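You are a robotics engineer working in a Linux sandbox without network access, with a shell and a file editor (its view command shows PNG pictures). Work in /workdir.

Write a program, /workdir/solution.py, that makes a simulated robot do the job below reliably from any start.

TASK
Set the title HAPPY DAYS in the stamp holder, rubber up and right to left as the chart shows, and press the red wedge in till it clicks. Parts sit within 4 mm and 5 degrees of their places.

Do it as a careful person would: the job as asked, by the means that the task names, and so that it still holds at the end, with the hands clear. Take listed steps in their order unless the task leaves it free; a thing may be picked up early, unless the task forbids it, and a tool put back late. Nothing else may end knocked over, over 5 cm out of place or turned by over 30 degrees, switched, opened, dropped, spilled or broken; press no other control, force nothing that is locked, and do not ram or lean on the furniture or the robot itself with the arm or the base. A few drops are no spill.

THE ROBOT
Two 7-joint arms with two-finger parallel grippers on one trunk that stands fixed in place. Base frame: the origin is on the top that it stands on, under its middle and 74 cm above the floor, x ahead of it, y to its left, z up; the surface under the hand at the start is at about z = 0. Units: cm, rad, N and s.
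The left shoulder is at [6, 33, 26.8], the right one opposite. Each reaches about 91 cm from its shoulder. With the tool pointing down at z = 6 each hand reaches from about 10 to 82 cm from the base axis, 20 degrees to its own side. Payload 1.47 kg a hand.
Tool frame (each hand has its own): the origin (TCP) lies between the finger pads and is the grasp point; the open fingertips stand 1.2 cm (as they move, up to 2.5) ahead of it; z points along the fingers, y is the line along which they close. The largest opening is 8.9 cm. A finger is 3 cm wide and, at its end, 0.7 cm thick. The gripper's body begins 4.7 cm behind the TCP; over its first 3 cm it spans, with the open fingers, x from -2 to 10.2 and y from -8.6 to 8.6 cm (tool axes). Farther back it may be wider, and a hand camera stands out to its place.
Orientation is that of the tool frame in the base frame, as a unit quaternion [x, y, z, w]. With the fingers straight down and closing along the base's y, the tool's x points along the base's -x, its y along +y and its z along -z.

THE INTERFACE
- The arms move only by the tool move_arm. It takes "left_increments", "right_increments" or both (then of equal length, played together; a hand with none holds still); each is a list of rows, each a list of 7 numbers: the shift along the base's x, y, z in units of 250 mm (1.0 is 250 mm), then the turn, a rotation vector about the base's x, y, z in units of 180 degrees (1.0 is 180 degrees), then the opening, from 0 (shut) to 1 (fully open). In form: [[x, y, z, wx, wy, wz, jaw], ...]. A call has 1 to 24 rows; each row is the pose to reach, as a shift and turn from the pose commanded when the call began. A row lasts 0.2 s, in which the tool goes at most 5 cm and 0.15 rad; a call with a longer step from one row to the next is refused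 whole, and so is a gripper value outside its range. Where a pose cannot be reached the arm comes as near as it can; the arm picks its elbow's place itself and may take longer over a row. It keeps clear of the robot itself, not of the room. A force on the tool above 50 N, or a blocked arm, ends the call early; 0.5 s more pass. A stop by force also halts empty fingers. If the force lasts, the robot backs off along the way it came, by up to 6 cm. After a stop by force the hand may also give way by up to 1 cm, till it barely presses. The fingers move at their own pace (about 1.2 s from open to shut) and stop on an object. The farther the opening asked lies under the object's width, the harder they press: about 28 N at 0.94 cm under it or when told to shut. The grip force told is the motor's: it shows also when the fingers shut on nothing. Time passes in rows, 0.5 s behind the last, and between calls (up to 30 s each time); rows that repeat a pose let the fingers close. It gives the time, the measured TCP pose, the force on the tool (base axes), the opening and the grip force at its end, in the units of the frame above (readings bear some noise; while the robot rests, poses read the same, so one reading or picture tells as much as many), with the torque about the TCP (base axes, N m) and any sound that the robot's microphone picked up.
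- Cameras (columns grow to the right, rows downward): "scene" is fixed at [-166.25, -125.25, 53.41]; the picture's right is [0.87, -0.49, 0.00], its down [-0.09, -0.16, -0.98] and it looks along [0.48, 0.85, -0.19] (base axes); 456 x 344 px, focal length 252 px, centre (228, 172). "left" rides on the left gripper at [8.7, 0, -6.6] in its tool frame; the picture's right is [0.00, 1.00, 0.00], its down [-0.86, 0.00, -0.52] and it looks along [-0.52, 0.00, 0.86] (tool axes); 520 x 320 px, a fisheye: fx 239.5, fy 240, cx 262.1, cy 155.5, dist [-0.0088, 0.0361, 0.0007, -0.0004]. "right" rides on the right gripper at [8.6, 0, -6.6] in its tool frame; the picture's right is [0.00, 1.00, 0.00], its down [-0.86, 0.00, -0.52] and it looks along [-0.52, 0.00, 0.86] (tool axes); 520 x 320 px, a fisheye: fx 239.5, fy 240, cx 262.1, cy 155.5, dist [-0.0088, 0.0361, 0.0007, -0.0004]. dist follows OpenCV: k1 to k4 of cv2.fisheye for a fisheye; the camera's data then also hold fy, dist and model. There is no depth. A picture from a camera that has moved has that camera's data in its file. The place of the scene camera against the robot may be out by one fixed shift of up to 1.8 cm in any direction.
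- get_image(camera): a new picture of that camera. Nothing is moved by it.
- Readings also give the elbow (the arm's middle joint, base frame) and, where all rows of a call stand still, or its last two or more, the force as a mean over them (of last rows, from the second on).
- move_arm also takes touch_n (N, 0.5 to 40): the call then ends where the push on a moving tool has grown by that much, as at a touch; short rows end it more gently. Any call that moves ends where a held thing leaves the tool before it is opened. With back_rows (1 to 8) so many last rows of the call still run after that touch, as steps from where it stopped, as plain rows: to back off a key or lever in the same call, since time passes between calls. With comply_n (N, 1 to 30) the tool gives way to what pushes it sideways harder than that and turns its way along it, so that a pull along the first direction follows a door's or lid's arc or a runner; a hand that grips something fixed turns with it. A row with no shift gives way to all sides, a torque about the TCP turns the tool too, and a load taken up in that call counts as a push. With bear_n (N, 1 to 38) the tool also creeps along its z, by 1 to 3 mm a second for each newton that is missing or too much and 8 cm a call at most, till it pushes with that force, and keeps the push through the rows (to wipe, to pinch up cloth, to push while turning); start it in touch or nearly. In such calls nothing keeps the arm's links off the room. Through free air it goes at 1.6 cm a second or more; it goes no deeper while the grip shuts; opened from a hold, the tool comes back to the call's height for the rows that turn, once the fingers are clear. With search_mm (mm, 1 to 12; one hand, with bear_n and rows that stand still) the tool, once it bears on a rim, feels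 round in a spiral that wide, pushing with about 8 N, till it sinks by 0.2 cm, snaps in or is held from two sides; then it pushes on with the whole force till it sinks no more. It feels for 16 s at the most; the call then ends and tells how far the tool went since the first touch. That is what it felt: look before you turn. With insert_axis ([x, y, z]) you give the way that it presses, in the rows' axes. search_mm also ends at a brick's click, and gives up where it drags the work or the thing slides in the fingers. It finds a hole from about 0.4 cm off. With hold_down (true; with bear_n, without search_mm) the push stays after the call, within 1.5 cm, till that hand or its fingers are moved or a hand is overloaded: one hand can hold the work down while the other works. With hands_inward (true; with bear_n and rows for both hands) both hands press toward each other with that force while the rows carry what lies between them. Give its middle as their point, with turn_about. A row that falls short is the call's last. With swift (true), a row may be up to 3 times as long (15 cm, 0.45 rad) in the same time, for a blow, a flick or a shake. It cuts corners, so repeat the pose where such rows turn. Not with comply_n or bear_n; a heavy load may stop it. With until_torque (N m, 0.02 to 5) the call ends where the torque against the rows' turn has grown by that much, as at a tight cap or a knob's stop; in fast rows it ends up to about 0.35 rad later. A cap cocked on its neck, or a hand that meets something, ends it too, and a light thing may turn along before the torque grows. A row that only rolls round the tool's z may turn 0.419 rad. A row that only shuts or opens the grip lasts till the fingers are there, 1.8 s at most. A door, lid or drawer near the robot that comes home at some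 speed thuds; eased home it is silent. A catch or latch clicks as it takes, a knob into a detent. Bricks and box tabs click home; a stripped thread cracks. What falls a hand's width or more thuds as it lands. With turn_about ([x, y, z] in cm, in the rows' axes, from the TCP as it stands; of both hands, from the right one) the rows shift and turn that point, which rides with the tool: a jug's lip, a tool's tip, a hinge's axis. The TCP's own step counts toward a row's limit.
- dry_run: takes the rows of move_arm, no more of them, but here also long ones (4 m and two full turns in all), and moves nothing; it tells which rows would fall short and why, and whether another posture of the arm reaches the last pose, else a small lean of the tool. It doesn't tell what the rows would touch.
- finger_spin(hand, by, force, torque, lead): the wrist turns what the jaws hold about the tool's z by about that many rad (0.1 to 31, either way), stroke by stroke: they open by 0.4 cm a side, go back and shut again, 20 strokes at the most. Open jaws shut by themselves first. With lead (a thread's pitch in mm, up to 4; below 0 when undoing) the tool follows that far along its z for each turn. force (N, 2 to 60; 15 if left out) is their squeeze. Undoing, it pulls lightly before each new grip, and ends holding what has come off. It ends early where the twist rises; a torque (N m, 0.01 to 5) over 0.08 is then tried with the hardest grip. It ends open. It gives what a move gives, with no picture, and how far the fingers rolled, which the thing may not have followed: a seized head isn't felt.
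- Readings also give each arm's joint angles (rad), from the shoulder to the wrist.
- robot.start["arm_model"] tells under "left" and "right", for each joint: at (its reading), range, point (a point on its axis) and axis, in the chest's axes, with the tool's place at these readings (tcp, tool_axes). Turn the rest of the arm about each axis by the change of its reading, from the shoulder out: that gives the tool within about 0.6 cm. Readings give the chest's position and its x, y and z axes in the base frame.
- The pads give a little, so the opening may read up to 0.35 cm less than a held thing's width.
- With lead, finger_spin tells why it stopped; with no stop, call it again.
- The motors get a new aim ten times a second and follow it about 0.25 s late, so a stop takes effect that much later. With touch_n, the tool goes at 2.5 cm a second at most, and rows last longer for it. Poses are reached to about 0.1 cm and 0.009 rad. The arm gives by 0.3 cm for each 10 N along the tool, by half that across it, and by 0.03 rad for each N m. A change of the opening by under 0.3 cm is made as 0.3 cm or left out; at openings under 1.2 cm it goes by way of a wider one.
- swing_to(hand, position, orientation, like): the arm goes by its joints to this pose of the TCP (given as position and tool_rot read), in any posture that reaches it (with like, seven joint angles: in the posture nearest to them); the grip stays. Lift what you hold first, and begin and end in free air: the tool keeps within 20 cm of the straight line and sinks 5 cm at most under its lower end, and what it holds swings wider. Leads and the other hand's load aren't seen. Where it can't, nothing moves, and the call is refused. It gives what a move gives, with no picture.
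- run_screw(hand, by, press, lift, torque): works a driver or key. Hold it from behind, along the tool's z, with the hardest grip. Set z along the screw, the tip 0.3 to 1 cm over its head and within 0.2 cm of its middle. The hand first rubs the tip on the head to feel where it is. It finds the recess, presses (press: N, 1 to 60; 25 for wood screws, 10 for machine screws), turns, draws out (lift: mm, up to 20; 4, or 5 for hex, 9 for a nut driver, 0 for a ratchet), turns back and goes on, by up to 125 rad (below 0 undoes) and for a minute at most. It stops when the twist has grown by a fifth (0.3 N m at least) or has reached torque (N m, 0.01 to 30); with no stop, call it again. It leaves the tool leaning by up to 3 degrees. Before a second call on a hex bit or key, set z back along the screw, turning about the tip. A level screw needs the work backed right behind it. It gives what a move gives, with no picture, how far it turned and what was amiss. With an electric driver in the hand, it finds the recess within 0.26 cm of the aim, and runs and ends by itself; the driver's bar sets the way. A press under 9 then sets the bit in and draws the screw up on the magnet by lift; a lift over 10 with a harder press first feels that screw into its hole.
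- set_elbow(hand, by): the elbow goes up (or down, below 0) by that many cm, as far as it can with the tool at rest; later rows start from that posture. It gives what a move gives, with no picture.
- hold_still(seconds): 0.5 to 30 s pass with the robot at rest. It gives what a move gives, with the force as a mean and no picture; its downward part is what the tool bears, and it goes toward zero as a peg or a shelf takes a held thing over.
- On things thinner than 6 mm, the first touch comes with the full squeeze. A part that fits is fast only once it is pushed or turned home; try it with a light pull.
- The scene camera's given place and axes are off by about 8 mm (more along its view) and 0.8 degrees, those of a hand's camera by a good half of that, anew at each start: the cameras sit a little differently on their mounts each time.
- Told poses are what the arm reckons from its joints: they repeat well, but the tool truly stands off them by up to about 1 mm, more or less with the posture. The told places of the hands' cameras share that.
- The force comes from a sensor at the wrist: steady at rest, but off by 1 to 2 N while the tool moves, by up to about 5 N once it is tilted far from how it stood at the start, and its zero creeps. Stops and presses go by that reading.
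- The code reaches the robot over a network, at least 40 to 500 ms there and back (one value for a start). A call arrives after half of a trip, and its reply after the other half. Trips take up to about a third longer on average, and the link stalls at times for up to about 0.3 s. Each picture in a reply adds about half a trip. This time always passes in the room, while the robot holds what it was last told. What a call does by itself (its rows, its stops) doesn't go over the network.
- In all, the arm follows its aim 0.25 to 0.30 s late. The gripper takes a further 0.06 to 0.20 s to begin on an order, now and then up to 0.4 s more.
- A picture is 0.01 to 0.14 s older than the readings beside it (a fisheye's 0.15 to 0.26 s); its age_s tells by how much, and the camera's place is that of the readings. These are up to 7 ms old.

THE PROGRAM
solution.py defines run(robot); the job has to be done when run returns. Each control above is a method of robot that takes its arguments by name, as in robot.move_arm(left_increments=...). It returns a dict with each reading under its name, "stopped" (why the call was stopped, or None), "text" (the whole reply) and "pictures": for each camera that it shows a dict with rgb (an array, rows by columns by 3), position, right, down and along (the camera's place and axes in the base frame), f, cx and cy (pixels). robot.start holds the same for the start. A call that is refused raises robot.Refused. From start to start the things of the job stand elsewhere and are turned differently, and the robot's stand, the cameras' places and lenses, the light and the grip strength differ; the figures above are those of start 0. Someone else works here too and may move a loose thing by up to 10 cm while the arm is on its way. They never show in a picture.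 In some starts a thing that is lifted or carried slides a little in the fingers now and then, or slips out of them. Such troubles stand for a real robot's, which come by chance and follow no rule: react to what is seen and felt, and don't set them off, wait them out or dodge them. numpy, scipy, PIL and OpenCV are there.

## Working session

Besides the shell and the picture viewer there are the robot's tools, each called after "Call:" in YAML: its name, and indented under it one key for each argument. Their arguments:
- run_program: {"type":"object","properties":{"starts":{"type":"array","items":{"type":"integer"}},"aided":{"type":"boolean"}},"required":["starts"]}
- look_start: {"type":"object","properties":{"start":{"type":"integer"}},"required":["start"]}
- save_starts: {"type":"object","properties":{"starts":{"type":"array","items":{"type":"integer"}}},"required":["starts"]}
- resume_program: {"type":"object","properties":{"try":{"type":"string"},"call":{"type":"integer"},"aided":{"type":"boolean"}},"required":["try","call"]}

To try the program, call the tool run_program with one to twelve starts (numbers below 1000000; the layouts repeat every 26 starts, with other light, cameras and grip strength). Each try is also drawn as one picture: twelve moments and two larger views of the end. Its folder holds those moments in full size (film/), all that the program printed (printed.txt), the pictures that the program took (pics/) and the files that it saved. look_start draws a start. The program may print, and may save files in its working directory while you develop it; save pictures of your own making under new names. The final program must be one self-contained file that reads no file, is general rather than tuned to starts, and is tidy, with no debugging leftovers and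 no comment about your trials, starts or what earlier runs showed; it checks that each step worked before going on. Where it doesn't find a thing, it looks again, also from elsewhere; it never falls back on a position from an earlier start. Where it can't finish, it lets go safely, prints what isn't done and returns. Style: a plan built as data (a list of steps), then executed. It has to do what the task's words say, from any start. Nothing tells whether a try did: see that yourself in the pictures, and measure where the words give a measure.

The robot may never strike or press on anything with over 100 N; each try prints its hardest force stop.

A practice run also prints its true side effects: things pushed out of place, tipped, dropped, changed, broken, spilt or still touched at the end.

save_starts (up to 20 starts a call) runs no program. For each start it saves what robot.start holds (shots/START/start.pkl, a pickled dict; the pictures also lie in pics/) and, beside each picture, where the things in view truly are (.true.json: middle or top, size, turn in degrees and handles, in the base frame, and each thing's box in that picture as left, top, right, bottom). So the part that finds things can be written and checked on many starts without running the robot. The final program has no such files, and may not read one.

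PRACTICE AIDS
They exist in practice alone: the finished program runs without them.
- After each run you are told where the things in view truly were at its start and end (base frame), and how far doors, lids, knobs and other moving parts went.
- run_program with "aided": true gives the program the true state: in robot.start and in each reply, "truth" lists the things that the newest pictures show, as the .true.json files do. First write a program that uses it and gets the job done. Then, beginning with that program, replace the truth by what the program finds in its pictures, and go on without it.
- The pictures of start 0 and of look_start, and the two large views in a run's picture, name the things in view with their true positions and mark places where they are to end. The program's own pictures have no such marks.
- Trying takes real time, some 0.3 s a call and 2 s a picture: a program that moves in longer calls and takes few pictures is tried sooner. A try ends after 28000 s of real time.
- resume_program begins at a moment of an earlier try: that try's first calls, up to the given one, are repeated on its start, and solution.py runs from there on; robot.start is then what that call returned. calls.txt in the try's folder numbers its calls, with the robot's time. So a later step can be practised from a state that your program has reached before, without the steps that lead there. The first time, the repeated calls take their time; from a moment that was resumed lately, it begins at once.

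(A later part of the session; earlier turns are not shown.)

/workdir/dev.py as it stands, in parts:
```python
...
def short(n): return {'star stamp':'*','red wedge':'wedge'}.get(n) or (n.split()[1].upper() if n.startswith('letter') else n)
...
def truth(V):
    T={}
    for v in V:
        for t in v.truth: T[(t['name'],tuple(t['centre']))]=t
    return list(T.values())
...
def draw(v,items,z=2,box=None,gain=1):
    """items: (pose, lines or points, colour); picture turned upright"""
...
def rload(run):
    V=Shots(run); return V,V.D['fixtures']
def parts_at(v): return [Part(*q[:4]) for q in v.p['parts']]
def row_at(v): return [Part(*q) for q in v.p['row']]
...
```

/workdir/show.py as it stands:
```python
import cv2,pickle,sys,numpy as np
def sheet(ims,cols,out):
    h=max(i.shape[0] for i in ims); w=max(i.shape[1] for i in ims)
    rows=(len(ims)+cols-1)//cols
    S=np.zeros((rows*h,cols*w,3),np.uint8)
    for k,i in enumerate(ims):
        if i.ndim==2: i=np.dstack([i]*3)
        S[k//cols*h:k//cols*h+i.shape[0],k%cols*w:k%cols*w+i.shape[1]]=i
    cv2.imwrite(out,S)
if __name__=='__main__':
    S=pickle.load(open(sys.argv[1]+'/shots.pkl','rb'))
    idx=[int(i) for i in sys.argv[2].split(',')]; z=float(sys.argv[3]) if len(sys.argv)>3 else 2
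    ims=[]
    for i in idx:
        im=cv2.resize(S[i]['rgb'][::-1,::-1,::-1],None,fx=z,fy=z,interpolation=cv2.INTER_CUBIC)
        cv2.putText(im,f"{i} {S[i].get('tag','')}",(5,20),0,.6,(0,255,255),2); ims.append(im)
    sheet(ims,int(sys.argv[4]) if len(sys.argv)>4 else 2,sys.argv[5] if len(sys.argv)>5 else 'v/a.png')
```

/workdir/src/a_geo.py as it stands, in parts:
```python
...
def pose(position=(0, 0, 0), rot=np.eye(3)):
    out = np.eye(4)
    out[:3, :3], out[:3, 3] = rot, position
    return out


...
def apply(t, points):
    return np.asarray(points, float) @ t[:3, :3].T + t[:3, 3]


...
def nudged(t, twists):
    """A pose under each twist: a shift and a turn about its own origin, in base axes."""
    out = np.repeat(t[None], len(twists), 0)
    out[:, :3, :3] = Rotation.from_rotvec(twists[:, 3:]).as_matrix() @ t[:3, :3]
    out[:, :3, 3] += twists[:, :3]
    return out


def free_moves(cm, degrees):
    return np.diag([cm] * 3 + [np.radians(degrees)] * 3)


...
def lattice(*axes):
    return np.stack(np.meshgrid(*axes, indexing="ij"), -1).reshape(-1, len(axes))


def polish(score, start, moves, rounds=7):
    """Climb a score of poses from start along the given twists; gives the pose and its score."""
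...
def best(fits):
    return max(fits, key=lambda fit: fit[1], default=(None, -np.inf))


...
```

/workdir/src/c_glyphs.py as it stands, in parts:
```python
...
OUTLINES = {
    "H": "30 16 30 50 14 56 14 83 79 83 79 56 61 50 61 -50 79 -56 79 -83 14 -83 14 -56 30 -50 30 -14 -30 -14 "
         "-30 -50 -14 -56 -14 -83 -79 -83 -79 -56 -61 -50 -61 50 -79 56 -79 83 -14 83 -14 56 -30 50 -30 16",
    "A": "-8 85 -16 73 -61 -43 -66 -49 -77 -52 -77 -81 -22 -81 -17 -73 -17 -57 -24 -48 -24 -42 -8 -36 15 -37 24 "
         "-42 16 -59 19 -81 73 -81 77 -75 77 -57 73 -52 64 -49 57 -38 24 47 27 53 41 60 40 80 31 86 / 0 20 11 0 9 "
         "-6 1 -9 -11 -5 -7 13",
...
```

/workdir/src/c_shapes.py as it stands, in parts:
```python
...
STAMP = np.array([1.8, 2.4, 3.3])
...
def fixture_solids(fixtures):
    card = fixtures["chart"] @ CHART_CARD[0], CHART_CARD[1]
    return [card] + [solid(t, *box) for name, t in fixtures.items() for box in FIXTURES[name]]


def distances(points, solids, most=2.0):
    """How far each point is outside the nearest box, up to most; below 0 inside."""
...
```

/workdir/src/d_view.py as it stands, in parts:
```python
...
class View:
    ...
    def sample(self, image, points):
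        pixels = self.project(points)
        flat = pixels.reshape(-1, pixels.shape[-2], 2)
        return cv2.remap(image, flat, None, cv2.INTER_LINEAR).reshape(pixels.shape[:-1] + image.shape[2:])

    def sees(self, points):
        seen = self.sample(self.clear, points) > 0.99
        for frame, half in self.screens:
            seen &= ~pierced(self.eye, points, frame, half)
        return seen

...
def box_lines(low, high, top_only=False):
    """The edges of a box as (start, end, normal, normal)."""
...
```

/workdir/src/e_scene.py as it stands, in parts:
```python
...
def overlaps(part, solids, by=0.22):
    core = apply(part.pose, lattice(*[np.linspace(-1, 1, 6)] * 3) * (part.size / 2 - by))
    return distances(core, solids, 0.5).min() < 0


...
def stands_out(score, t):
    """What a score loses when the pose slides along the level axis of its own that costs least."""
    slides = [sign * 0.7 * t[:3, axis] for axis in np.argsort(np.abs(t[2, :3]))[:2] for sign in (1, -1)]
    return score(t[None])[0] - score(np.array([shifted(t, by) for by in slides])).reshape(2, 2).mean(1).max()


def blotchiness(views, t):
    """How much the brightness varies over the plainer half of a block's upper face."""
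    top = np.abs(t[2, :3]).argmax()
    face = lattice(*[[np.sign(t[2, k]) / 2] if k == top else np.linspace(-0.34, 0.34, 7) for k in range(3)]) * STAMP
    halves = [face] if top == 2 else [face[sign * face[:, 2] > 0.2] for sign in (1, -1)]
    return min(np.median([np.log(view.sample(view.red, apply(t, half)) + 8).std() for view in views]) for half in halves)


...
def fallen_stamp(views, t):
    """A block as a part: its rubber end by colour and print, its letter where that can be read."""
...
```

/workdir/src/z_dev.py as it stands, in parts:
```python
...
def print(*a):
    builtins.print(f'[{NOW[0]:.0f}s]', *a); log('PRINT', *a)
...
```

```bash
cd /workdir && cat src/g_rig.py src/z_dev.py dev.py exp_drop.py t32.py t27.py
```

```text
# --------------------------------------------------------------- the robot

LONGEST_SWING = (1.2, 1.0, 1.2, 1.2, 1.5, 1.5, 7.0)


class Setback(Exception):
    """Something didn't go as planned; the step is taken up again."""


class Unfinished(Exception):
    """A step can't be done."""


def raised(t, height):
    return shifted(t, max(0.0, height - t[2, 3]) * UP)


class Rig:
    """The robot's controls; one hand works while the other is parked."""

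    def __init__(self, robot):
        self.robot, self.reading, self.sounds = robot, robot.start, []
        chest = pose(robot.start["chest position"], np.array(robot.start["chest axes"]).T)
        self.arms = {hand: Arm(robot.start["arm_model"][hand], chest) for hand in HANDS}
        self.bench = Bench(self.arms)
        self.jaw = {hand: min(1.0, self.width(hand) / OPEN) for hand in HANDS}
        self.mounts, self.active, self.load = {}, None, None

    def tool(self, hand=None):
        hand = hand or self.active
        return pose(self.reading[f"{hand}_position"], Rotation.from_quat(self.reading[f"{hand}_tool_rot"]).as_matrix())

    def width(self, hand=None):
        return self.reading[f"{hand or self.active}_width"]

    def take(self, reply):
        self.reading = {**self.reading, **reply}
        self.sounds += [str(reply["heard"])] if reply.get("heard") else []
        trace(self, reply)  #DEV
        return reply["stopped"]

    def rows(self, target, step):
        here = self.tool()
        shift, spin = target[:3, 3] - here[:3, 3], angle_of(target[:3, :3] @ here[:3, :3].T)
        count = int(np.clip(np.ceil(max(np.linalg.norm(shift) / step, np.linalg.norm(spin) / 0.12)), 1, 23))
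        return [[float(v) for v in (*(shift * k / count / 25), *(spin * k / count / np.pi), self.jaw[self.active])]
                for k in [*range(1, count + 1), count]]

    def glide(self, target, step=2.5, **guards):
        """Go straight to a pose by steps of so many cm; gives why the move was stopped, if it was."""
        return self.take(self.robot.move_arm(**{f"{self.active}_increments": self.rows(target, step)}, **guards))

    def rise(self, cm):
        return self.glide(shifted(self.tool(), cm * UP), 1.5)

    def force(self, down=0.0):
        """The force on the tool at rest, after going down by so many cm."""
        rows = 3 * [[0, 0, -down / 25, 0, 0, 0, self.jaw[self.active]]]
        self.take(self.robot.move_arm(**{f"{self.active}_increments": rows}))
        return np.array(self.reading[f"{self.active}_contact_force"])

    def in_reach(self, target):
        reply = self.robot.dry_run(**{f"{self.active}_increments": self.rows(target, 5.0)})
        if "fall short" in reply["text"]: log("dry", reply["text"][:400])  #DEV
        return "fall short" not in reply["text"]

    def set_jaws(self, opening):
        self.jaw[self.active] = min(1.0, opening / OPEN)
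        self.take(self.robot.move_arm(**{f"{self.active}_increments": [[0, 0, 0, 0, 0, 0, self.jaw[self.active]]]}))

    def look(self):
        reply = self.robot.get_image(camera=self.active)
        view = View(reply["pictures"][self.active], self.active, self.tool(), self.width(), self.mounts.get(self.active))
        keep(self, view, reply)  #DEV
        if self.bench.fixtures:
            view.screens = fixture_solids(self.bench.fixtures)[:1]
        return view

    def use(self, hand):
        """Make a hand the working one, with the other swung away from the bench."""
        if hand != self.active:
            idle = self.active = OTHER[hand]
            away = turn("z", PARKED[idle]) @ (54, 0, 0)
            self.travel(pose(self.arms[idle].shoulder + away, tool_rot(PARKED[idle] + 180)))
            self.active = hand

    def travel(self, target):
        """Swing to a pose by the lowest way that is clear of everything known."""
        for height, roundabout in itertools.product((0, 13, 17, 21, 26, 32), (False, True)):
            way = self.way_to(target, height, roundabout)
            if way is None:
                continue
            try:
                stopped = self.tool()[2, 3] < height - 0.2 and self.glide(raised(self.tool(), height))
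                for t, q in way:
                    stopped = stopped or self.take(self.robot.swing_to(
                        hand=self.active, position=t[:3, 3].tolist(), like=q.tolist(),
                        orientation=Rotation.from_matrix(t[:3, :3]).as_quat().tolist()))
            except self.robot.Refused:
                log("refused", height, roundabout, sys.exc_info()[1], t[:3, 3], round(heading(t[:3, 1]) - 90), q, self.robot.dry_run(**{f"{self.active}_increments": self.rows(t, 5.0)})["text"][:300])  #DEV
                continue
            if not stopped and np.linalg.norm(self.tool()[:3, 3] - target[:3, 3]) > 0.3:
                stopped = self.glide(target)
            if self.load and self.width() < 0.8:
                raise Setback("it slipped out of the fingers")
            if not stopped and np.linalg.norm(self.tool()[:3, 3] - target[:3, 3]) < 0.5:
                return
            break
        self.bench.barred.append((self.active, target))
        raise Setback("no clear way for the arm")

    def way_to(self, target, height, roundabout):
        """Stops (pose, joint angles) of a clear way at a height, straight or through the open; or None."""
        hand, arm, bench = self.active, self.arms[self.active], self.bench
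        start, end = raised(self.tool(), height), raised(target, height)
        postures = [arm.solve(start, self.reading[f"{hand}_joint angles"]), bench.posture(hand, end)]
        if any(q is None for q in postures):
            return None
        if roundabout:
            postures[1:1] = [bench.in_the_open(hand, q) for q in postures]
        load = () if self.load is None else apply(self.load.pose, skin(-self.load.size / 2, self.load.size / 2, 0.9))
        room = partial(bench.room, opening=self.width(), solids=bench.solids(), load=load)
        least, way = min(0.9, room(start) - 0.15, room(end) - 0.15), []
        for a, b in zip(postures, postures[1:]):
            if any(room(arm.forward(q)[0]) < least for q in np.linspace(a, b, 40)):
                return None
            legs = int(np.ceil(np.abs((b - a) / LONGEST_SWING).max() + 1e-6))
            way += list(np.linspace(a, b, legs + 1)[1:])
        return [(arm.forward(q)[0], q) for q in way[:-1]] + [(end, way[-1])]


import pickle, sys, time, builtins, traceback
np.set_printoptions(precision=2, suppress=True, linewidth=200, legacy='1.25')
LAST = {}; SHOTS = []; _log = open('log.txt', 'w'); NOW = [0]
def log(*a, quiet=False):
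    _log.write(('   . ' if quiet else '') + f'[{NOW[0]:.0f}s #{len(SHOTS) - 1}] ' + ' '.join(str(x) for x in a) + '\n'); _log.flush()
def print(*a):
    builtins.print(f'[{NOW[0]:.0f}s]', *a); log('PRINT', *a)
def trace(rig, r):
    NOW[0] = r['time_s']; h = rig.active
    log(sys._getframe(2).f_code.co_name, h[0], r[h + '_position'], 'F', r[h + '_contact_force'], 'w', r[h + '_width'], 'q', [round(a, 1) for a in r[h + '_joint angles']], (r['stopped'] or '')[:150], r.get('heard') or '', quiet=True)
def keep(rig, view, reply):
    p = dict(reply['pictures'][view.hand]); p['png'] = cv2.imencode('.png', np.asarray(p.pop('rgb'), np.uint8))[1]
    p.update(tag=sys._getframe(2).f_code.co_name, hand=view.hand, tcp=view.tool, width=view.opening, truth=reply.get('truth'), time=NOW[0],
             load=rig.load and (rig.load.name, rig.load.pose), parts=[(q.name, q.pose, q.sure, q.checked) for q in rig.bench.parts], row=[(q.name, q.pose) for q in rig.bench.row])
    SHOTS.append(p); LAST['rig'] = rig
def versus(name, t):
    c = [q for q in SHOTS[-1]['truth'] or [] if ('stamp' in q['name'][5:] or q['name'] == 'red wedge') and np.linalg.norm(t[:3, 3] - q['centre']) < 1.5]
    return [('TRUE', q['name'], (q['centre'] - t[:3, 3]).round(2).tolist(), round((q['yaw'] - heading(t[:3, 0]) + 180) % 360 - 180), q['tilt']) for q in c]
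_run = run
def run(robot):
    try: _run(robot)
    except Exception: log(traceback.format_exc()); raise
    finally:
        log('END cpu', round(time.process_time()))
        if 'rig' in LAST: pickle.dump(dict(shots=SHOTS, mounts=LAST['rig'].mounts, fixtures=LAST['rig'].bench.fixtures), open('run.pkl', 'wb'))
import pickle,glob,time,json,sys,os
LAST={}
def log(*a,quiet=False):
    if not quiet: print(*a)
for f in ['a_geo','b_kin','c_shapes','c_glyphs','d_view','e_scene','f_plan','g_rig','h_job']:
    if os.path.exists(f'/workdir/src/{f}.py'): exec(compile(open(f'/workdir/src/{f}.py').read(),f'src/{f}.py','exec'))
from show import sheet
np.set_printoptions(precision=2,suppress=True,linewidth=200)
def load(run,tags=None):
    S=pickle.load(open(f'runs/{run}'+'/shots.pkl','rb')); V=[]
    for p in S:
        if tags and not p['tag'].startswith(tags): continue
        v=View(p,p['hand'],p['tcp'] if isinstance(p['tcp'],np.ndarray) else pose(*p['tcp']),p['width']); v.tag=p['tag']; v.truth=p.get('truth') or []; v.p=p; V.append(v)
    return V
def short(n): return {'star stamp':'*','red wedge':'wedge'}.get(n) or (n.split()[1].upper() if n.startswith('letter') else n)
def rect(v,T,w,h,s):
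    u,y=np.meshgrid((np.arange(int(w*s))+.5)/s-w/2,h/2-(np.arange(int(h*s))+.5)/s)
    uv=v.project(apply(T,np.stack([u,y,0*u],-1)))
    return cv2.remap(v.rgb,uv,None,cv2.INTER_CUBIC)
def u8(a): return np.clip(a,0,255).astype(np.uint8)[...,::-1].copy()
def truth(V):
    T={}
    for v in V:
        for t in v.truth: T[(t['name'],tuple(t['centre']))]=t
    return list(T.values())
def calib(run,fresh=False):
    V=load(run); f=f'cache/{run}.pkl'
    if os.path.exists(f) and not fresh: M=pickle.load(open(f,'rb'))
    else:
        M=fit_mounts([v for v in V if v.tag=='ov']); pickle.dump(M,open(f,'wb'))
    for v in V: v.remount(M[v.hand])
    return V,M
RUNS=['013_start%d'%k for k in (2,4,5,6,7,9,10,13,15,16,22,25)]
def gridded(a,w,h,s,every=1):
    a=u8(a)
    for k in range(-int(w/2),int(w/2)+1,every):
        x=int((k+w/2)*s); cv2.line(a,(x,0),(x,8),(0,255,255),1); cv2.putText(a,str(k),(x-6,20),0,.35,(0,255,255),1)
    for k in range(-int(h/2),int(h/2)+1,every):
        y=int((h/2-k)*s); cv2.line(a,(0,y),(8,y),(0,255,255),1); cv2.putText(a,str(k),(10,y+4),0,.35,(0,255,255),1)
    return a
def draw(v,items,z=2,box=None,gain=1):
    """items: (pose, lines or points, colour); picture turned upright"""
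    im=cv2.resize(u8(v.rgb*gain),None,fx=z,fy=z,interpolation=cv2.INTER_CUBIC)
    for T,lines,col in items:
        if isinstance(lines,np.ndarray) and lines.ndim==2:
            for p in (v.project(apply(T,lines))+.5)*z-.5: cv2.circle(im,(int(round(p[0])),int(round(p[1]))),1,col,-1)
        else:
            for l in lines:
                p=(v.project(apply(T,np.linspace(l[0],l[1],12)))+.5)*z-.5
                cv2.polylines(im,[np.round(p*16).astype(np.int32)],False,col,1,cv2.LINE_AA,4)
    if box is not None:
        c=(v.project(np.array([box[0]],float))[0]+.5)*z
        im=cv2.getRectSubPix(im,(box[1],box[2]),(float(round(c[0])),float(round(c[1]))))
    return im[::-1,::-1].copy()
def scene(r):
    V,M=calib(r); f=f'cache/{r}_fix.pkl'
    if not os.path.exists(f): pickle.dump(find_fixtures([v for v in V if v.tag=='ov']),open(f,'wb'))
    F=pickle.load(open(f,'rb'))
    for v in V: v.screens=[(F['chart']@CHART_CARD[0],CHART_CARD[1])]
    return V,F
def near_truth(T,p,name=None):
    c=[t for t in T if (short(t['name']) in OUTLINES or t['name']=='red wedge') and name in (None,short(t['name']))]
    t=min(c,key=lambda t:np.linalg.norm(p-t['centre'])) if c else None
    return t if t and np.linalg.norm(p-t['centre'])<1.2 else None
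wrap=lambda a,m=360:(a+m/2)%m-m/2
ALL=RUNS+['010_start70','009_start44','006_start0']
def arms():
    st=pickle.load(open('shots/0/start.pkl','rb'))
    return {h:Arm(st['arm_model'][h],pose(st['chest position'],np.array(st['chest axes']).T)) for h in HANDS}
def layout(k,end=1):
    import tab
    return bench_of(tab.things(k),end)
def bench_of(T,end=1):
    b=Bench(arms()); off={'green project board':(0,0),'stamp holder':(-6.5,0),'stamp chart':(11.5,0),'wedge stand':(3,26.5)}
    c=[np.array(t['centre'][:2])-off[t['name']] for t in T if t['name'] in off][0]
    b.fixtures={n.split()[-1]:pose((*(c+o),1.4),turn('z',-90)) for n,o in off.items()}
    for t in T:
        n=short(t['name'])
        if n in OUTLINES or n=='wedge':
            R=turn('z',t['yaw']); z=np.mean(t['foot_top_z'])
            if t['tilt']>45:
                h=t['foot_top_z'][1]-t['foot_top_z'][0]
                R=R@(turn('x',90) if h>2.1 else turn('y',90))
                if R[0,2]*end>0: R=turn('z',180)@R
            b.parts.append(Part(n,pose((*t['centre'][:2],z),R)))
    return b
class Shots:
    """lazy list of the views of a run (new-style run.pkl)"""
    def __init__(s,run): s.D=pickle.load(open(f'runs/{run}/run.pkl','rb')); s.S=s.D['shots']
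    def __len__(s): return len(s.S)
    def __getitem__(s,k):
        if isinstance(k,slice): return [s[i] for i in range(len(s))[k]]
        p=dict(s.S[k]); p['rgb']=cv2.imdecode(p['png'],cv2.IMREAD_COLOR)
        v=View(p,p['hand'],p['tcp'],p['width'],s.D['mounts'].get(p['hand'])); v.tag=p['tag']; v.truth=p.get('truth') or []; v.p=p; v.k=k
        if s.D['fixtures']: v.screens=fixture_solids(s.D['fixtures'])[:1]
        return v
def rload(run):
    V=Shots(run); return V,V.D['fixtures']
def parts_at(v): return [Part(*q[:4]) for q in v.p['parts']]
def row_at(v): return [Part(*q) for q in v.p['row']]
def view_sets(run):
    """groups of consecutive views that were read together, from the log (generator)"""
    import re
    V,F=rload(run); out=[]
    for l in open(f'runs/{run}/log.txt'):
        m=re.match(r'\[\d+s #(\d+)\] (bench|noted)',l)
        if m:
            k=j=int(m[1])
            while j>0 and V.S[j-1]['tag']==V.S[k]['tag'] and (not out or j-1>out[-1][1]): j-=1
            out.append((j,k))
    return (V[j:k+1] for j,k in out),F

_pick = Job.pick_up; DROP = {}
def pick_up(self, move):
    _pick(self, move)
    rig, b = self.rig, self.bench
    rng = DROP.setdefault('rng', np.random.default_rng(int(np.asarray(rig.robot.start['pictures']['left']['rgb']).sum()) % 9973))
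    n = len(b.row)
    if n in DROP.setdefault('which', list(rng.choice(11, 4, replace=False))) and move.part.upright and apart(move.goal[:3, 3], entry_pose(b.fixtures['holder'], n)[:3, 3]) < 0.1:
        DROP['which'].remove(n)
        for _ in range(20):
            at = apply(b.fixtures['holder'], (rng.uniform(-10, 10), rng.uniform(-2.6, 2.6), rng.uniform(7, 17)))
            goal = pose(at, turn('z', rng.uniform(-60, 60)) @ turn('x', rng.normal(0, 4)) @ move.goal[:3, :3])
            t = goal @ inv(rig.load.pose)
            if b.workable(move.hand, t) and b.room(t, 4, b.solids()) > 1: break
        rig.travel(t); rig.set_jaws(move.width + 1.0); rig.set_jaws(0)
        r = rig.robot.get_image(camera=rig.active)
        q = [(q['name'], (np.array(q['centre']) - b.fixtures['holder'][:3, 3] * (1, 1, 0)).round(1).tolist(), q['yaw'], q['tilt']) for q in r.get('truth') or [] if q['name'] == {'*': 'star stamp', 'wedge': 'red wedge'}.get(move.part.name, f'letter {move.part.name.lower()} stamp')]
        log('DROP', n, move.part.name, at.round(1), q)
        self.check_grip(move)
Job.pick_up = pick_up
TRIES = 12
from t24 import *
V,F=rload('019_start42')
r=rig_at(V[85],F); b=r.bench; b.row=row_at(V[85])
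p=[p for p in b.parts if p.name=='Y'][0]; print(p.at,p.pose[:3,2],[(q.name,q.at.round(0).tolist()) for q in b.parts if apart(q.at,p.at)<12])
S=b.solids(p)
goals=b.spots(p,tipped_up(p.pose[:3,:3],UP)); print(len(goals))
for cost,pick,w,o in sorted(any_grasps(p,(-22,-28,25,40),(0,)),key=lambda g:g[0]):
    if o-w>1 and pick[:3,2]@p.pose[:3,2]<-.3:
        m=Move('left',p,pick,w,o,goals[0])
        print(round(cost,2),w,'pitch',round(np.degrees(np.arcsin(pick[2,0]))),'yaw',round(heading(pick[:3,1])-90),round(b.room(pick,o,S),2),round(b.room(m.place,o,[solid(np.eye(4), (-99, -99, -9), (99, 99, MAT_Z))]),2),[b.workable(h,pick) for h in HANDS],[b.aim(Move(h,p,pick,w,o),goals) for h in HANDS])
from dev import *
from multiprocessing import Pool
def job(run):
    S,F=view_sets(run); out=[]
    for V in S:
        T=truth(V); ov=V[0].tag=='overview'
        if ov: area=Plan((2,-64),(60,64),.2); c=None
        else:
            v=V[0]; d=v.camera[:3,2]; c=v.eye+d*(2-v.eye[2])/d[2]; area=Plan(c-7,c+7,.2)
        row=row_at(V[0]); known=thinned([(0,p) for p in find_wedge(V,F,area)+upright_stamps(V,F)],row)+row
        LAST.clear(); found=fallen_stamps(V,F,known,area)
        ly=[t for t in T if short(t['name']) in OUTLINES and t['tilt']>30 and (ov or apart(t['centre'],c)<5)]
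        for t in ly:
            f=[q for q in LAST.get('fall',[]) if np.linalg.norm(q[0][:3,3]-t['centre'])<.4]
            ok=[p for p in found if np.linalg.norm(p.at-t['centre'])<.4]
            out.append(('T',run[4:],V[-1].k,len(V),short(t['name']),*(np.round(f[0][1:6],2).tolist() if f else ['-']),ok[0].name+str(int(ok[0].sure))+('R' if ok[0].pose[0,2]<0 else 'F') if ok else 'MISS'))
        for q in LAST.get('fall',[]):
            if q[1]>.2 and q[2]>.07 and not any(np.linalg.norm(q[0][:3,3]-t['centre'])<1.6 for t in T if short(t['name']) in OUTLINES) and thinned([(0,Part('?',q[0]))],known):
                out.append(('F',run[4:],V[-1].k,len(V),apply(inv(F['board']),q[0][:3,3]).round(1).tolist(),*np.round(q[1:6],2).tolist(),'KEPT' if any(np.linalg.norm(p.at-q[0][:3,3])<.5 for p in found) else ''))
    return out
if __name__=='__main__':
    runs=[d[5:] for a in sys.argv[1:] for d in sorted(glob.glob(f'runs/{a}*'))]
    with Pool(2) as P: R=sum(P.map(job,runs),[])
    print(' | '.join(' '.join(map(str,r[1:])) for r in R if r[0]=='T').replace('start','s'))
    Fa=sorted([r for r in R if r[0]=='F'],key=lambda r:-r[5]-r[6]); print(len(Fa),'false',sum(r[-1]=='KEPT' for r in Fa),'kept')
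    print(' | '.join(' '.join(map(str,r[1:])) for r in Fa[:14]).replace('start','s'))
```

```bash
cd /workdir && cat t24.py t15.py ed.py build.py rep.py && export OMP_NUM_THREADS=1 && time python3 t32.py | tail -20; grep -v '^   \.' runs/019_start42/log.txt | grep PICK | tail -8 | cut -c1-160
```

```text
from dev import *
class Fake:
    start=pickle.load(open('shots/0/start.pkl','rb'))
def rig_at(v,F):
    r=Rig(Fake); r.bench.fixtures=F; r.bench.parts=parts_at(v); r.active=v.hand
    r.reading={**r.reading,f'{v.hand}_position':v.tool[:3,3],f'{v.hand}_tool_rot':Rotation.from_matrix(v.tool[:3,:3]).as_quat(),f'{v.hand}_width':v.opening,f'{v.hand}_joint angles':r.bench.posture(v.hand,v.tool)}
    return r
if __name__=='__main__':
    V,F=rload('014_start17')
    r=rig_at(V[17],F); print(r.tool(),r.reading['right_joint angles'])
    t=pose(r.arms['right'].shoulder+turn('z',-165)@(42,0,0),tool_rot(15)); q=r.bench.posture('right',t); print(q)
    a=r.reading['right_joint angles']
    for qq in np.linspace(a,q,12):
        T=r.arms['right'].forward(qq)[0]; print(T[:3,3],r.bench.room(T,8.9,r.bench.solids()),r.bench.room(T,8.9,[r.bench.shoulder['left']]))
    for h in (13,17,21,26,32): print(h,r.arms['right'].solve(raised(r.tool(),h),a))
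from dev import *
ks=[int(a) for a in sys.argv[1:]] or range(26)
for k in ks:
    f=f'cache/013_start{k}_all.pkl'
    if os.path.exists(f):
        b=Bench(arms()); b.fixtures,P=pickle.load(open(f,'rb')); b.parts=[Part(*p) for p in P]
        need=list(TITLE)
        for p in b.parts:
            if p.name in need: need.remove(p.name)
        for p in b.parts:
            if p.name=='?': p.name=need.pop(0)
    else: b=layout(k)
    out=[]; act='right'; t0=time.time()
    for name in [*TITLE,'wedge']:
        for n in range(4):
            c=[p for p in b.parts if p.name==name]
            if not c: out.append(name+':none'); b.row.append(Part(name,slot_pose(b.fixtures['holder'],len(b.row)))); break
            m=next(filter(None,(b.to_row(p,act) for p in c)),None)
            if m:
                b.parts.remove(m.part); b.row.append(Part(name,slot_pose(b.fixtures['holder'],len(b.row)))); act=m.hand; out.append(act[0]+('!' if m.opening-m.width<1 else '')); break
            m=next(filter(None,(b.to_spot(p,act) for p in c)),None)
            if not m:
                out.append(f'FAIL {name} {c[0].at}'); b.parts.remove(c[0]); b.row.append(Part(name,slot_pose(b.fixtures['holder'],len(b.row)))); break
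            tilt=lambda T:np.degrees(np.arcsin(T[2,0]))
            out.append(f'({name}{m.hand[0]} w{m.width} p{tilt(m.pick):.0f}>{tilt(m.place):.0f} r{b.room(m.pick,m.opening,b.solids(m.part)):.2f} {m.goal[0,3]:.0f},{m.goal[1,3]:.0f})'); m.part.pose=m.goal; act=m.hand
    print(k,'%.0fs'%(time.time()-t0),' '.join(out),flush=True)
def sub(f,a,b,n=1):
    f=f if '.' in f else f'/workdir/src/{f}.py'
    s=open(f).read(); assert s.count(a)>=1 and (n==0 or s.count(a)==n),(f,s.count(a),a); open(f,'w').write(s.replace(a,b))
import sys
s=''.join(open(f'/workdir/src/{f}.py').read().rstrip('\n').lstrip('\n')+'\n\n\n' for f in ['a_geo','b_kin','c_shapes','c_glyphs','d_view','e_scene','f_plan','g_rig','h_job']).rstrip('\n')+'\n'
if 'final' in sys.argv: s=''.join(l for l in s.splitlines(True) if '#DEV' not in l)
else: s+=open('/workdir/src/z_dev.py').read()
compile(s,'solution.py','exec'); open('/workdir/solution.py','w').write(s); print(len(s.splitlines()),'lines')
"""compact report of runs: python3 rep.py PREFIX [-v]"""
import sys,glob,re,os
for d in sorted(glob.glob(f'runs/{sys.argv[1]}*'),key=lambda d:int(d.split('start')[1].split('_')[0])):
    if not os.path.exists(d+'/log.txt'): continue
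    L=[l.rstrip() for l in open(d+'/log.txt')]
    M=[l for l in L if not l.startswith('   .')]
    c=lambda w:sum(w in l for l in M)
    print('==',d[5:],M[-1][:40],'picks',c('PICK'),'noted',c('] noted'),'surveys',c('] bench'),'refused',c('] refused'),'lowered',c('lowered'))
    last=None
    for l in M:
        if 'PRINT' in l or 'Error' in l or '] dry' in l:
            k=l.split('] ',1)[-1]
            if k!=last: print('    ',l[:170])
            last=k
[ 30.63 -26.94   2.3 ] [-1.   -0.08 -0.  ] [('S', [25.0, -26.0, 3.0]), ('R', [39.0, -26.0, 3.0]), ('O', [32.0, -34.0, 3.0]), ('Y', [31.0, -27.0, 2.0])]
64
0.37 2.4 pitch -22 yaw 5 0.19 0.16 [True, False] [False, True]
0.42 2.4 pitch 25 yaw -175 -1.08 -5.15 [True, False] [False, False]
0.47 2.4 pitch -28 yaw 5 -2.46 0.24 [True, False] [True, True]
1.2 2.4 pitch 40 yaw -175 -7.01 -2.14 [True, False] [False, False]
1.43 2.4 pitch -22 yaw 5 0.39 0.16 [True, False] [False, True]
1.64 2.4 pitch 25 yaw -175 -1.08 -5.15 [True, False] [False, False]
1.8 2.4 pitch -28 yaw 5 -2.46 0.24 [True, False] [False, True]
2.23 2.4 pitch 40 yaw -175 -7.01 -2.14 [True, False] [False, False]
[507s #55] PICK A right [39.33 -1.45  2.6 ] w 1.8 open 3.0 pitch 0 goal [34.5 15.1  2.6]
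[540s #60] PICK A right [34.43 15.06  2.6 ] w 1.8 open 3.0 pitch -22 goal [34.5 27.1  3. ]
[581s #64] PICK A left [34.38 27.04  3.05] w 2.4 open 3.6 pitch 0 goal [30.5 -2.5  4.2]
[703s #80] PICK ? left [ 10.92 -24.38   0.9 ] w 3.3 open 4.5 pitch -12 goal [ 30.5 -26.9   2.3]
[767s #84] PICK Y left [ 30.63 -26.94   2.3 ] w 2.4 open 3.6 pitch 0 goal [ 30.5 -26.9   2.3]
[802s #89] PICK Y left [ 30.64 -26.78   2.3 ] w 2.4 open 3.6 pitch 0 goal [ 30.5 -26.9   2.3]
[840s #94] PICK Y left [ 30.75 -26.84   2.3 ] w 2.4 open 3.6 pitch 0 goal [ 30.5 -26.9   2.3]
[878s #99] PICK Y left [ 30.71 -26.85   2.3 ] w 2.4 open 3.6 pitch 0 goal [ 30.5 -26.9   2.3]
real	0m3.372s
user	0m3.203s
sys	0m0.078s
```

```bash
cd /workdir && cat > t40.py <<'E'
from dev import *
def hull_peaks(views,F,solids):
    axes=[np.arange(-14,14,.2),np.arange(-5.5,5.5,.2),np.arange(0,8.4,.2)]
    pts=apply(F['holder'],lattice(*axes)).reshape(len(axes[0]),-1,3)
    seen=np.array([v.sees(pts) for v in views]); wood=np.array([v.sample(v.warm,pts)>.5 for v in views])
    hull=((seen&wood).sum(0)>=np.maximum(2,.85*seen.sum(0)))
    hull[hull]=distances(pts[hull],solids,.1)>0 if hull.any() else []
    d=ndimage.distance_transform_edt(np.pad(hull.reshape([len(a) for a in axes]),1),.2)[1:-1,1:-1,1:-1]
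    d=ndimage.gaussian_filter(d,1)
    pk=(d==ndimage.maximum_filter(d,11))&(d>.5)
    return sorted(zip(d[pk],pts.reshape(*d.shape,3)[pk].tolist()),reverse=True)
if __name__=='__main__':
  ims=[]
  for run,a in (('019_start41',42),('019_start51',100),('019_start24',47)):
    V,F=rload(run); W=V[a:a+3]; known=parts_at(W[0])+row_at(W[0])
    t0=time.time(); P=hull_peaks(W,F,fixture_solids(F)+[p.solid for p in known]); print(run,round(time.time()-t0,1),[(round(d,2),np.round(p,1).tolist()) for d,p in P[:6]])
    T=[t for t in truth(W) if short(t['name']) in OUTLINES and t['centre'][2]>4.4]; print([(t['name'],t['centre'],t['tilt']) for t in T])
    for v in W:
        ims.append(draw(v,[],3,(T[0]['centre'],260,200)))
    for v in W:
        v.rgb=np.dstack([v.warm*255]*3); ims.append(draw(v,[],3,(T[0]['centre'],260,200)))
  cv2.imwrite('o.png',np.vstack([np.hstack(ims[k:k+6]) for k in (0,6,12)]))
E
export OMP_NUM_THREADS=1; python3 t40.py
```

```text
019_start41 0.3 [(np.float64(1.29), [30.4, 5.6, 4.4]), (np.float64(1.27), [28.2, 4.4, 8.2]), (np.float64(1.19), [30.4, 12.6, 3.8]), (np.float64(1.19), [30.4, 16.0, 3.8]), (np.float64(1.14), [30.4, 1.8, 3.8]), (np.float64(0.98), [28.2, 10.2, 6.8])]
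[('letter a stamp', [30.2, 5.8, 4.7], 131)]
019_start51 0.3 [(np.float64(1.36), [30.4, 5.8, 4.6]), (np.float64(1.3), [28.8, 6.0, 8.2]), (np.float64(1.3), [28.8, 4.8, 8.2]), (np.float64(1.25), [30.4, 11.2, 4.2]), (np.float64(0.62), [30.2, 11.2, 7.6]), (np.float64(0.5), [28.6, -0.6, 4.6])]
[('star stamp', [29.9, 6.0, 4.6], 58)]
019_start24 0.3 [(np.float64(1.22), [28.4, 4.7, 8.4]), (np.float64(1.19), [30.0, 1.3, 7.4]), (np.float64(1.14), [30.4, 9.5, 3.8]), (np.float64(1.14), [30.4, 15.9, 3.8]), (np.float64(1.12), [30.4, 13.5, 3.8]), (np.float64(0.54), [28.0, 7.5, 3.2])]
[('star stamp', [30.2, 1.2, 7.5], 0)]
```

View /workdir/o.png

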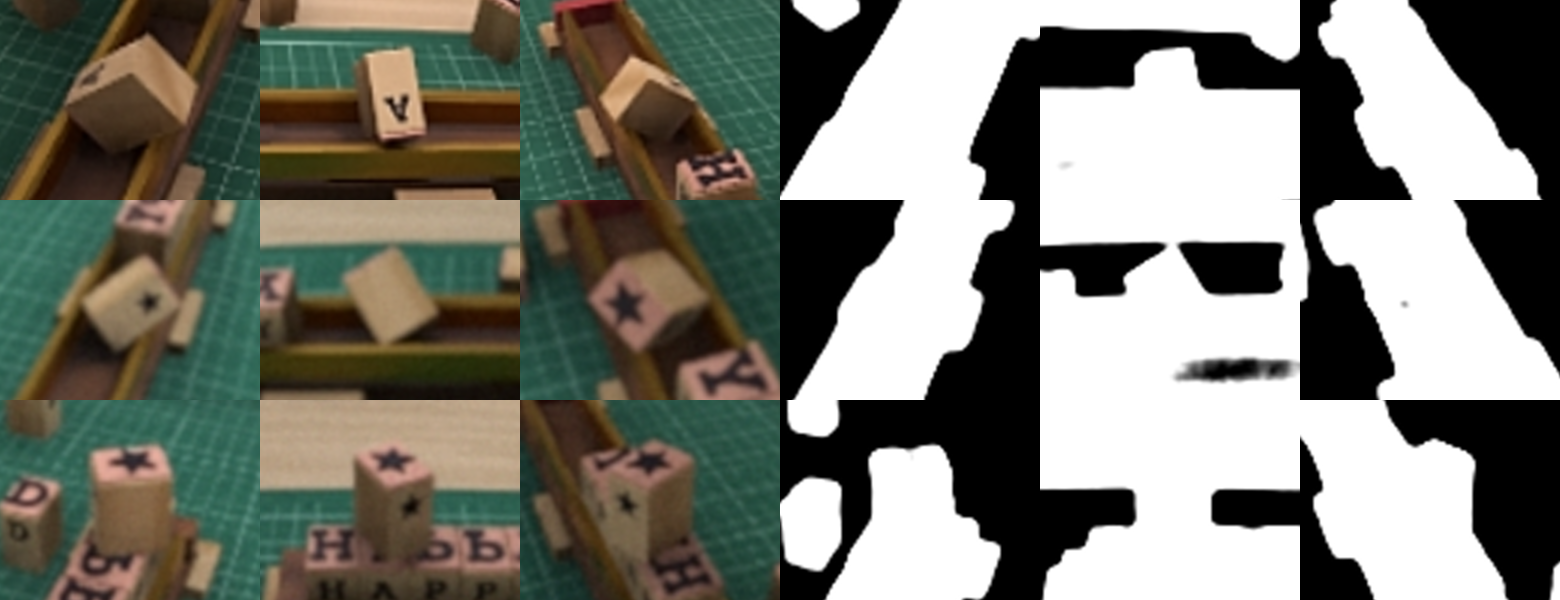

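```bash
cd /workdir && cat > t41.py <<'E'
from t40 import *
def tumbled(score,point,seed=0,N=200,K=100):
    rng=np.random.default_rng(seed)
    kept=[pose(point,rot) for rot in Rotation.random(N,rng).as_matrix()]
    for spread,keep in ((1.0,100),(0.5,40),(0.3,15),(0.2,5)):
        fits=[]
        for t in kept:
            poses=nudged(t,spread*rng.normal(size=(K,6))@free_moves(.4,14))
            values=score(poses); fits.append((poses[values.argmax()],values.max()))
        kept=[t for t,_ in sorted(fits,key=lambda f:-f[1])[:keep]]
    return best(polish(score,t,free_moves(.08,4),10) for t in kept)
if __name__=='__main__':
  ims=[]
  for run,a in (('019_start41',42),('019_start51',100),('019_start24',47)):
    V,F=rload(run); W=V[a:a+3]; known=parts_at(W[0])+row_at(W[0])
    S=fixture_solids(F)+[p.solid for p in known]; P=hull_peaks(W,F,S)
    T=[t for t in truth(W) if short(t['name']) in OUTLINES and t['centre'][2]>4.4]; print([(t['name'],t['centre'],t['tilt']) for t in T])
    score=partial(block_score,W); items=[]
    for d,p in P[:4]:
      for seed in range(3 if np.linalg.norm(np.subtract(p,T[0]['centre']))<1 else 1):
        t0=time.time(); t,v=tumbled(score,np.array(p),seed); q=fallen_stamp(W,t)
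        print(np.round(p,1),t[:3,3],round(v,2),round(stands_out(score,t),2),round(blotchiness(W,t),3),overlaps(q,S),q.name,q.sure,round(np.degrees(np.arccos(q.pose[2,2]))),'%.1fs'%(time.time()-t0))
        if v>.3: items.append((t,box_lines(-STAMP/2,STAMP/2),(0,255,255)))
    for v in W: ims.append(draw(v,items,4,(T[0]['centre'],330,260)))
  cv2.imwrite('o.png',np.vstack([np.hstack(ims[k:k+3]) for k in (0,3,6)]))
E
export OMP_NUM_THREADS=1; python3 t41.py
```

```text
[('letter a stamp', [30.2, 5.8, 4.7], 131)]
[30.4  5.6  4.4] [30.14  5.72  4.85] 0.62 0.3 0.031 False ? False 132 1.0s
[30.4  5.6  4.4] [30.24  5.74  4.76] 0.62 0.3 0.019 False ? False 132 0.9s
[30.4  5.6  4.4] [30.24  5.74  4.76] 0.62 0.3 0.02 False ? False 132 0.9s
[28.2  4.4  8.2] [28.72  3.89  7.88] 0.38 0.09 0.086 False ? True 94 1.0s
[30.4 12.6  3.8] [30.41 13.52  3.69] 0.42 0.01 0.098 True ? False 89 1.0s
[30.4 16.   3.8] [30.51 16.01  3.05] 0.52 0.15 0.078 True ? False 93 1.0s
[('star stamp', [29.9, 6.0, 4.6], 58)]
[30.4  5.8  4.6] [29.88  6.    4.63] 0.58 0.23 0.027 False * True 58 1.0s
[30.4  5.8  4.6] [29.88  6.    4.63] 0.58 0.23 0.027 False * True 58 0.9s
[30.4  5.8  4.6] [29.88  6.    4.63] 0.58 0.23 0.026 False * True 58 0.9s
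[28.8  6.   8.2] [28.97  6.08  8.43] 0.33 0.1 0.063 False ? False 95 1.0s
[28.8  4.8  8.2] [29.36  4.45  8.34] 0.33 0.04 0.172 False ? True 93 1.0s
[30.4 11.2  4.2] [30.58  9.98  3.91] 0.45 0.05 0.079 False ? True 86 1.0s
[('star stamp', [30.2, 1.2, 7.5], 0)]
[28.4  4.7  8.4] [29.04  6.05  8.53] 0.3 0.07 0.114 False ? True 32 1.1s
[30.   1.3  7.4] [30.31  1.32  7.26] 0.39 0.2 0.399 True ? False 176 0.9s
[30.   1.3  7.4] [30.31  1.31  7.27] 0.39 0.2 0.402 True ? False 176 1.0s
[30.   1.3  7.4] [30.31  1.3   7.26] 0.39 0.2 0.402 True ? False 175 0.9s
[30.4  9.5  3.8] [30.57  9.75  3.94] 0.41 0.03 0.122 True ? True 87 1.0s
[30.4 15.9  3.8] [30.75 16.13  2.95] 0.51 0.14 0.103 True ? True 95 1.0s
```

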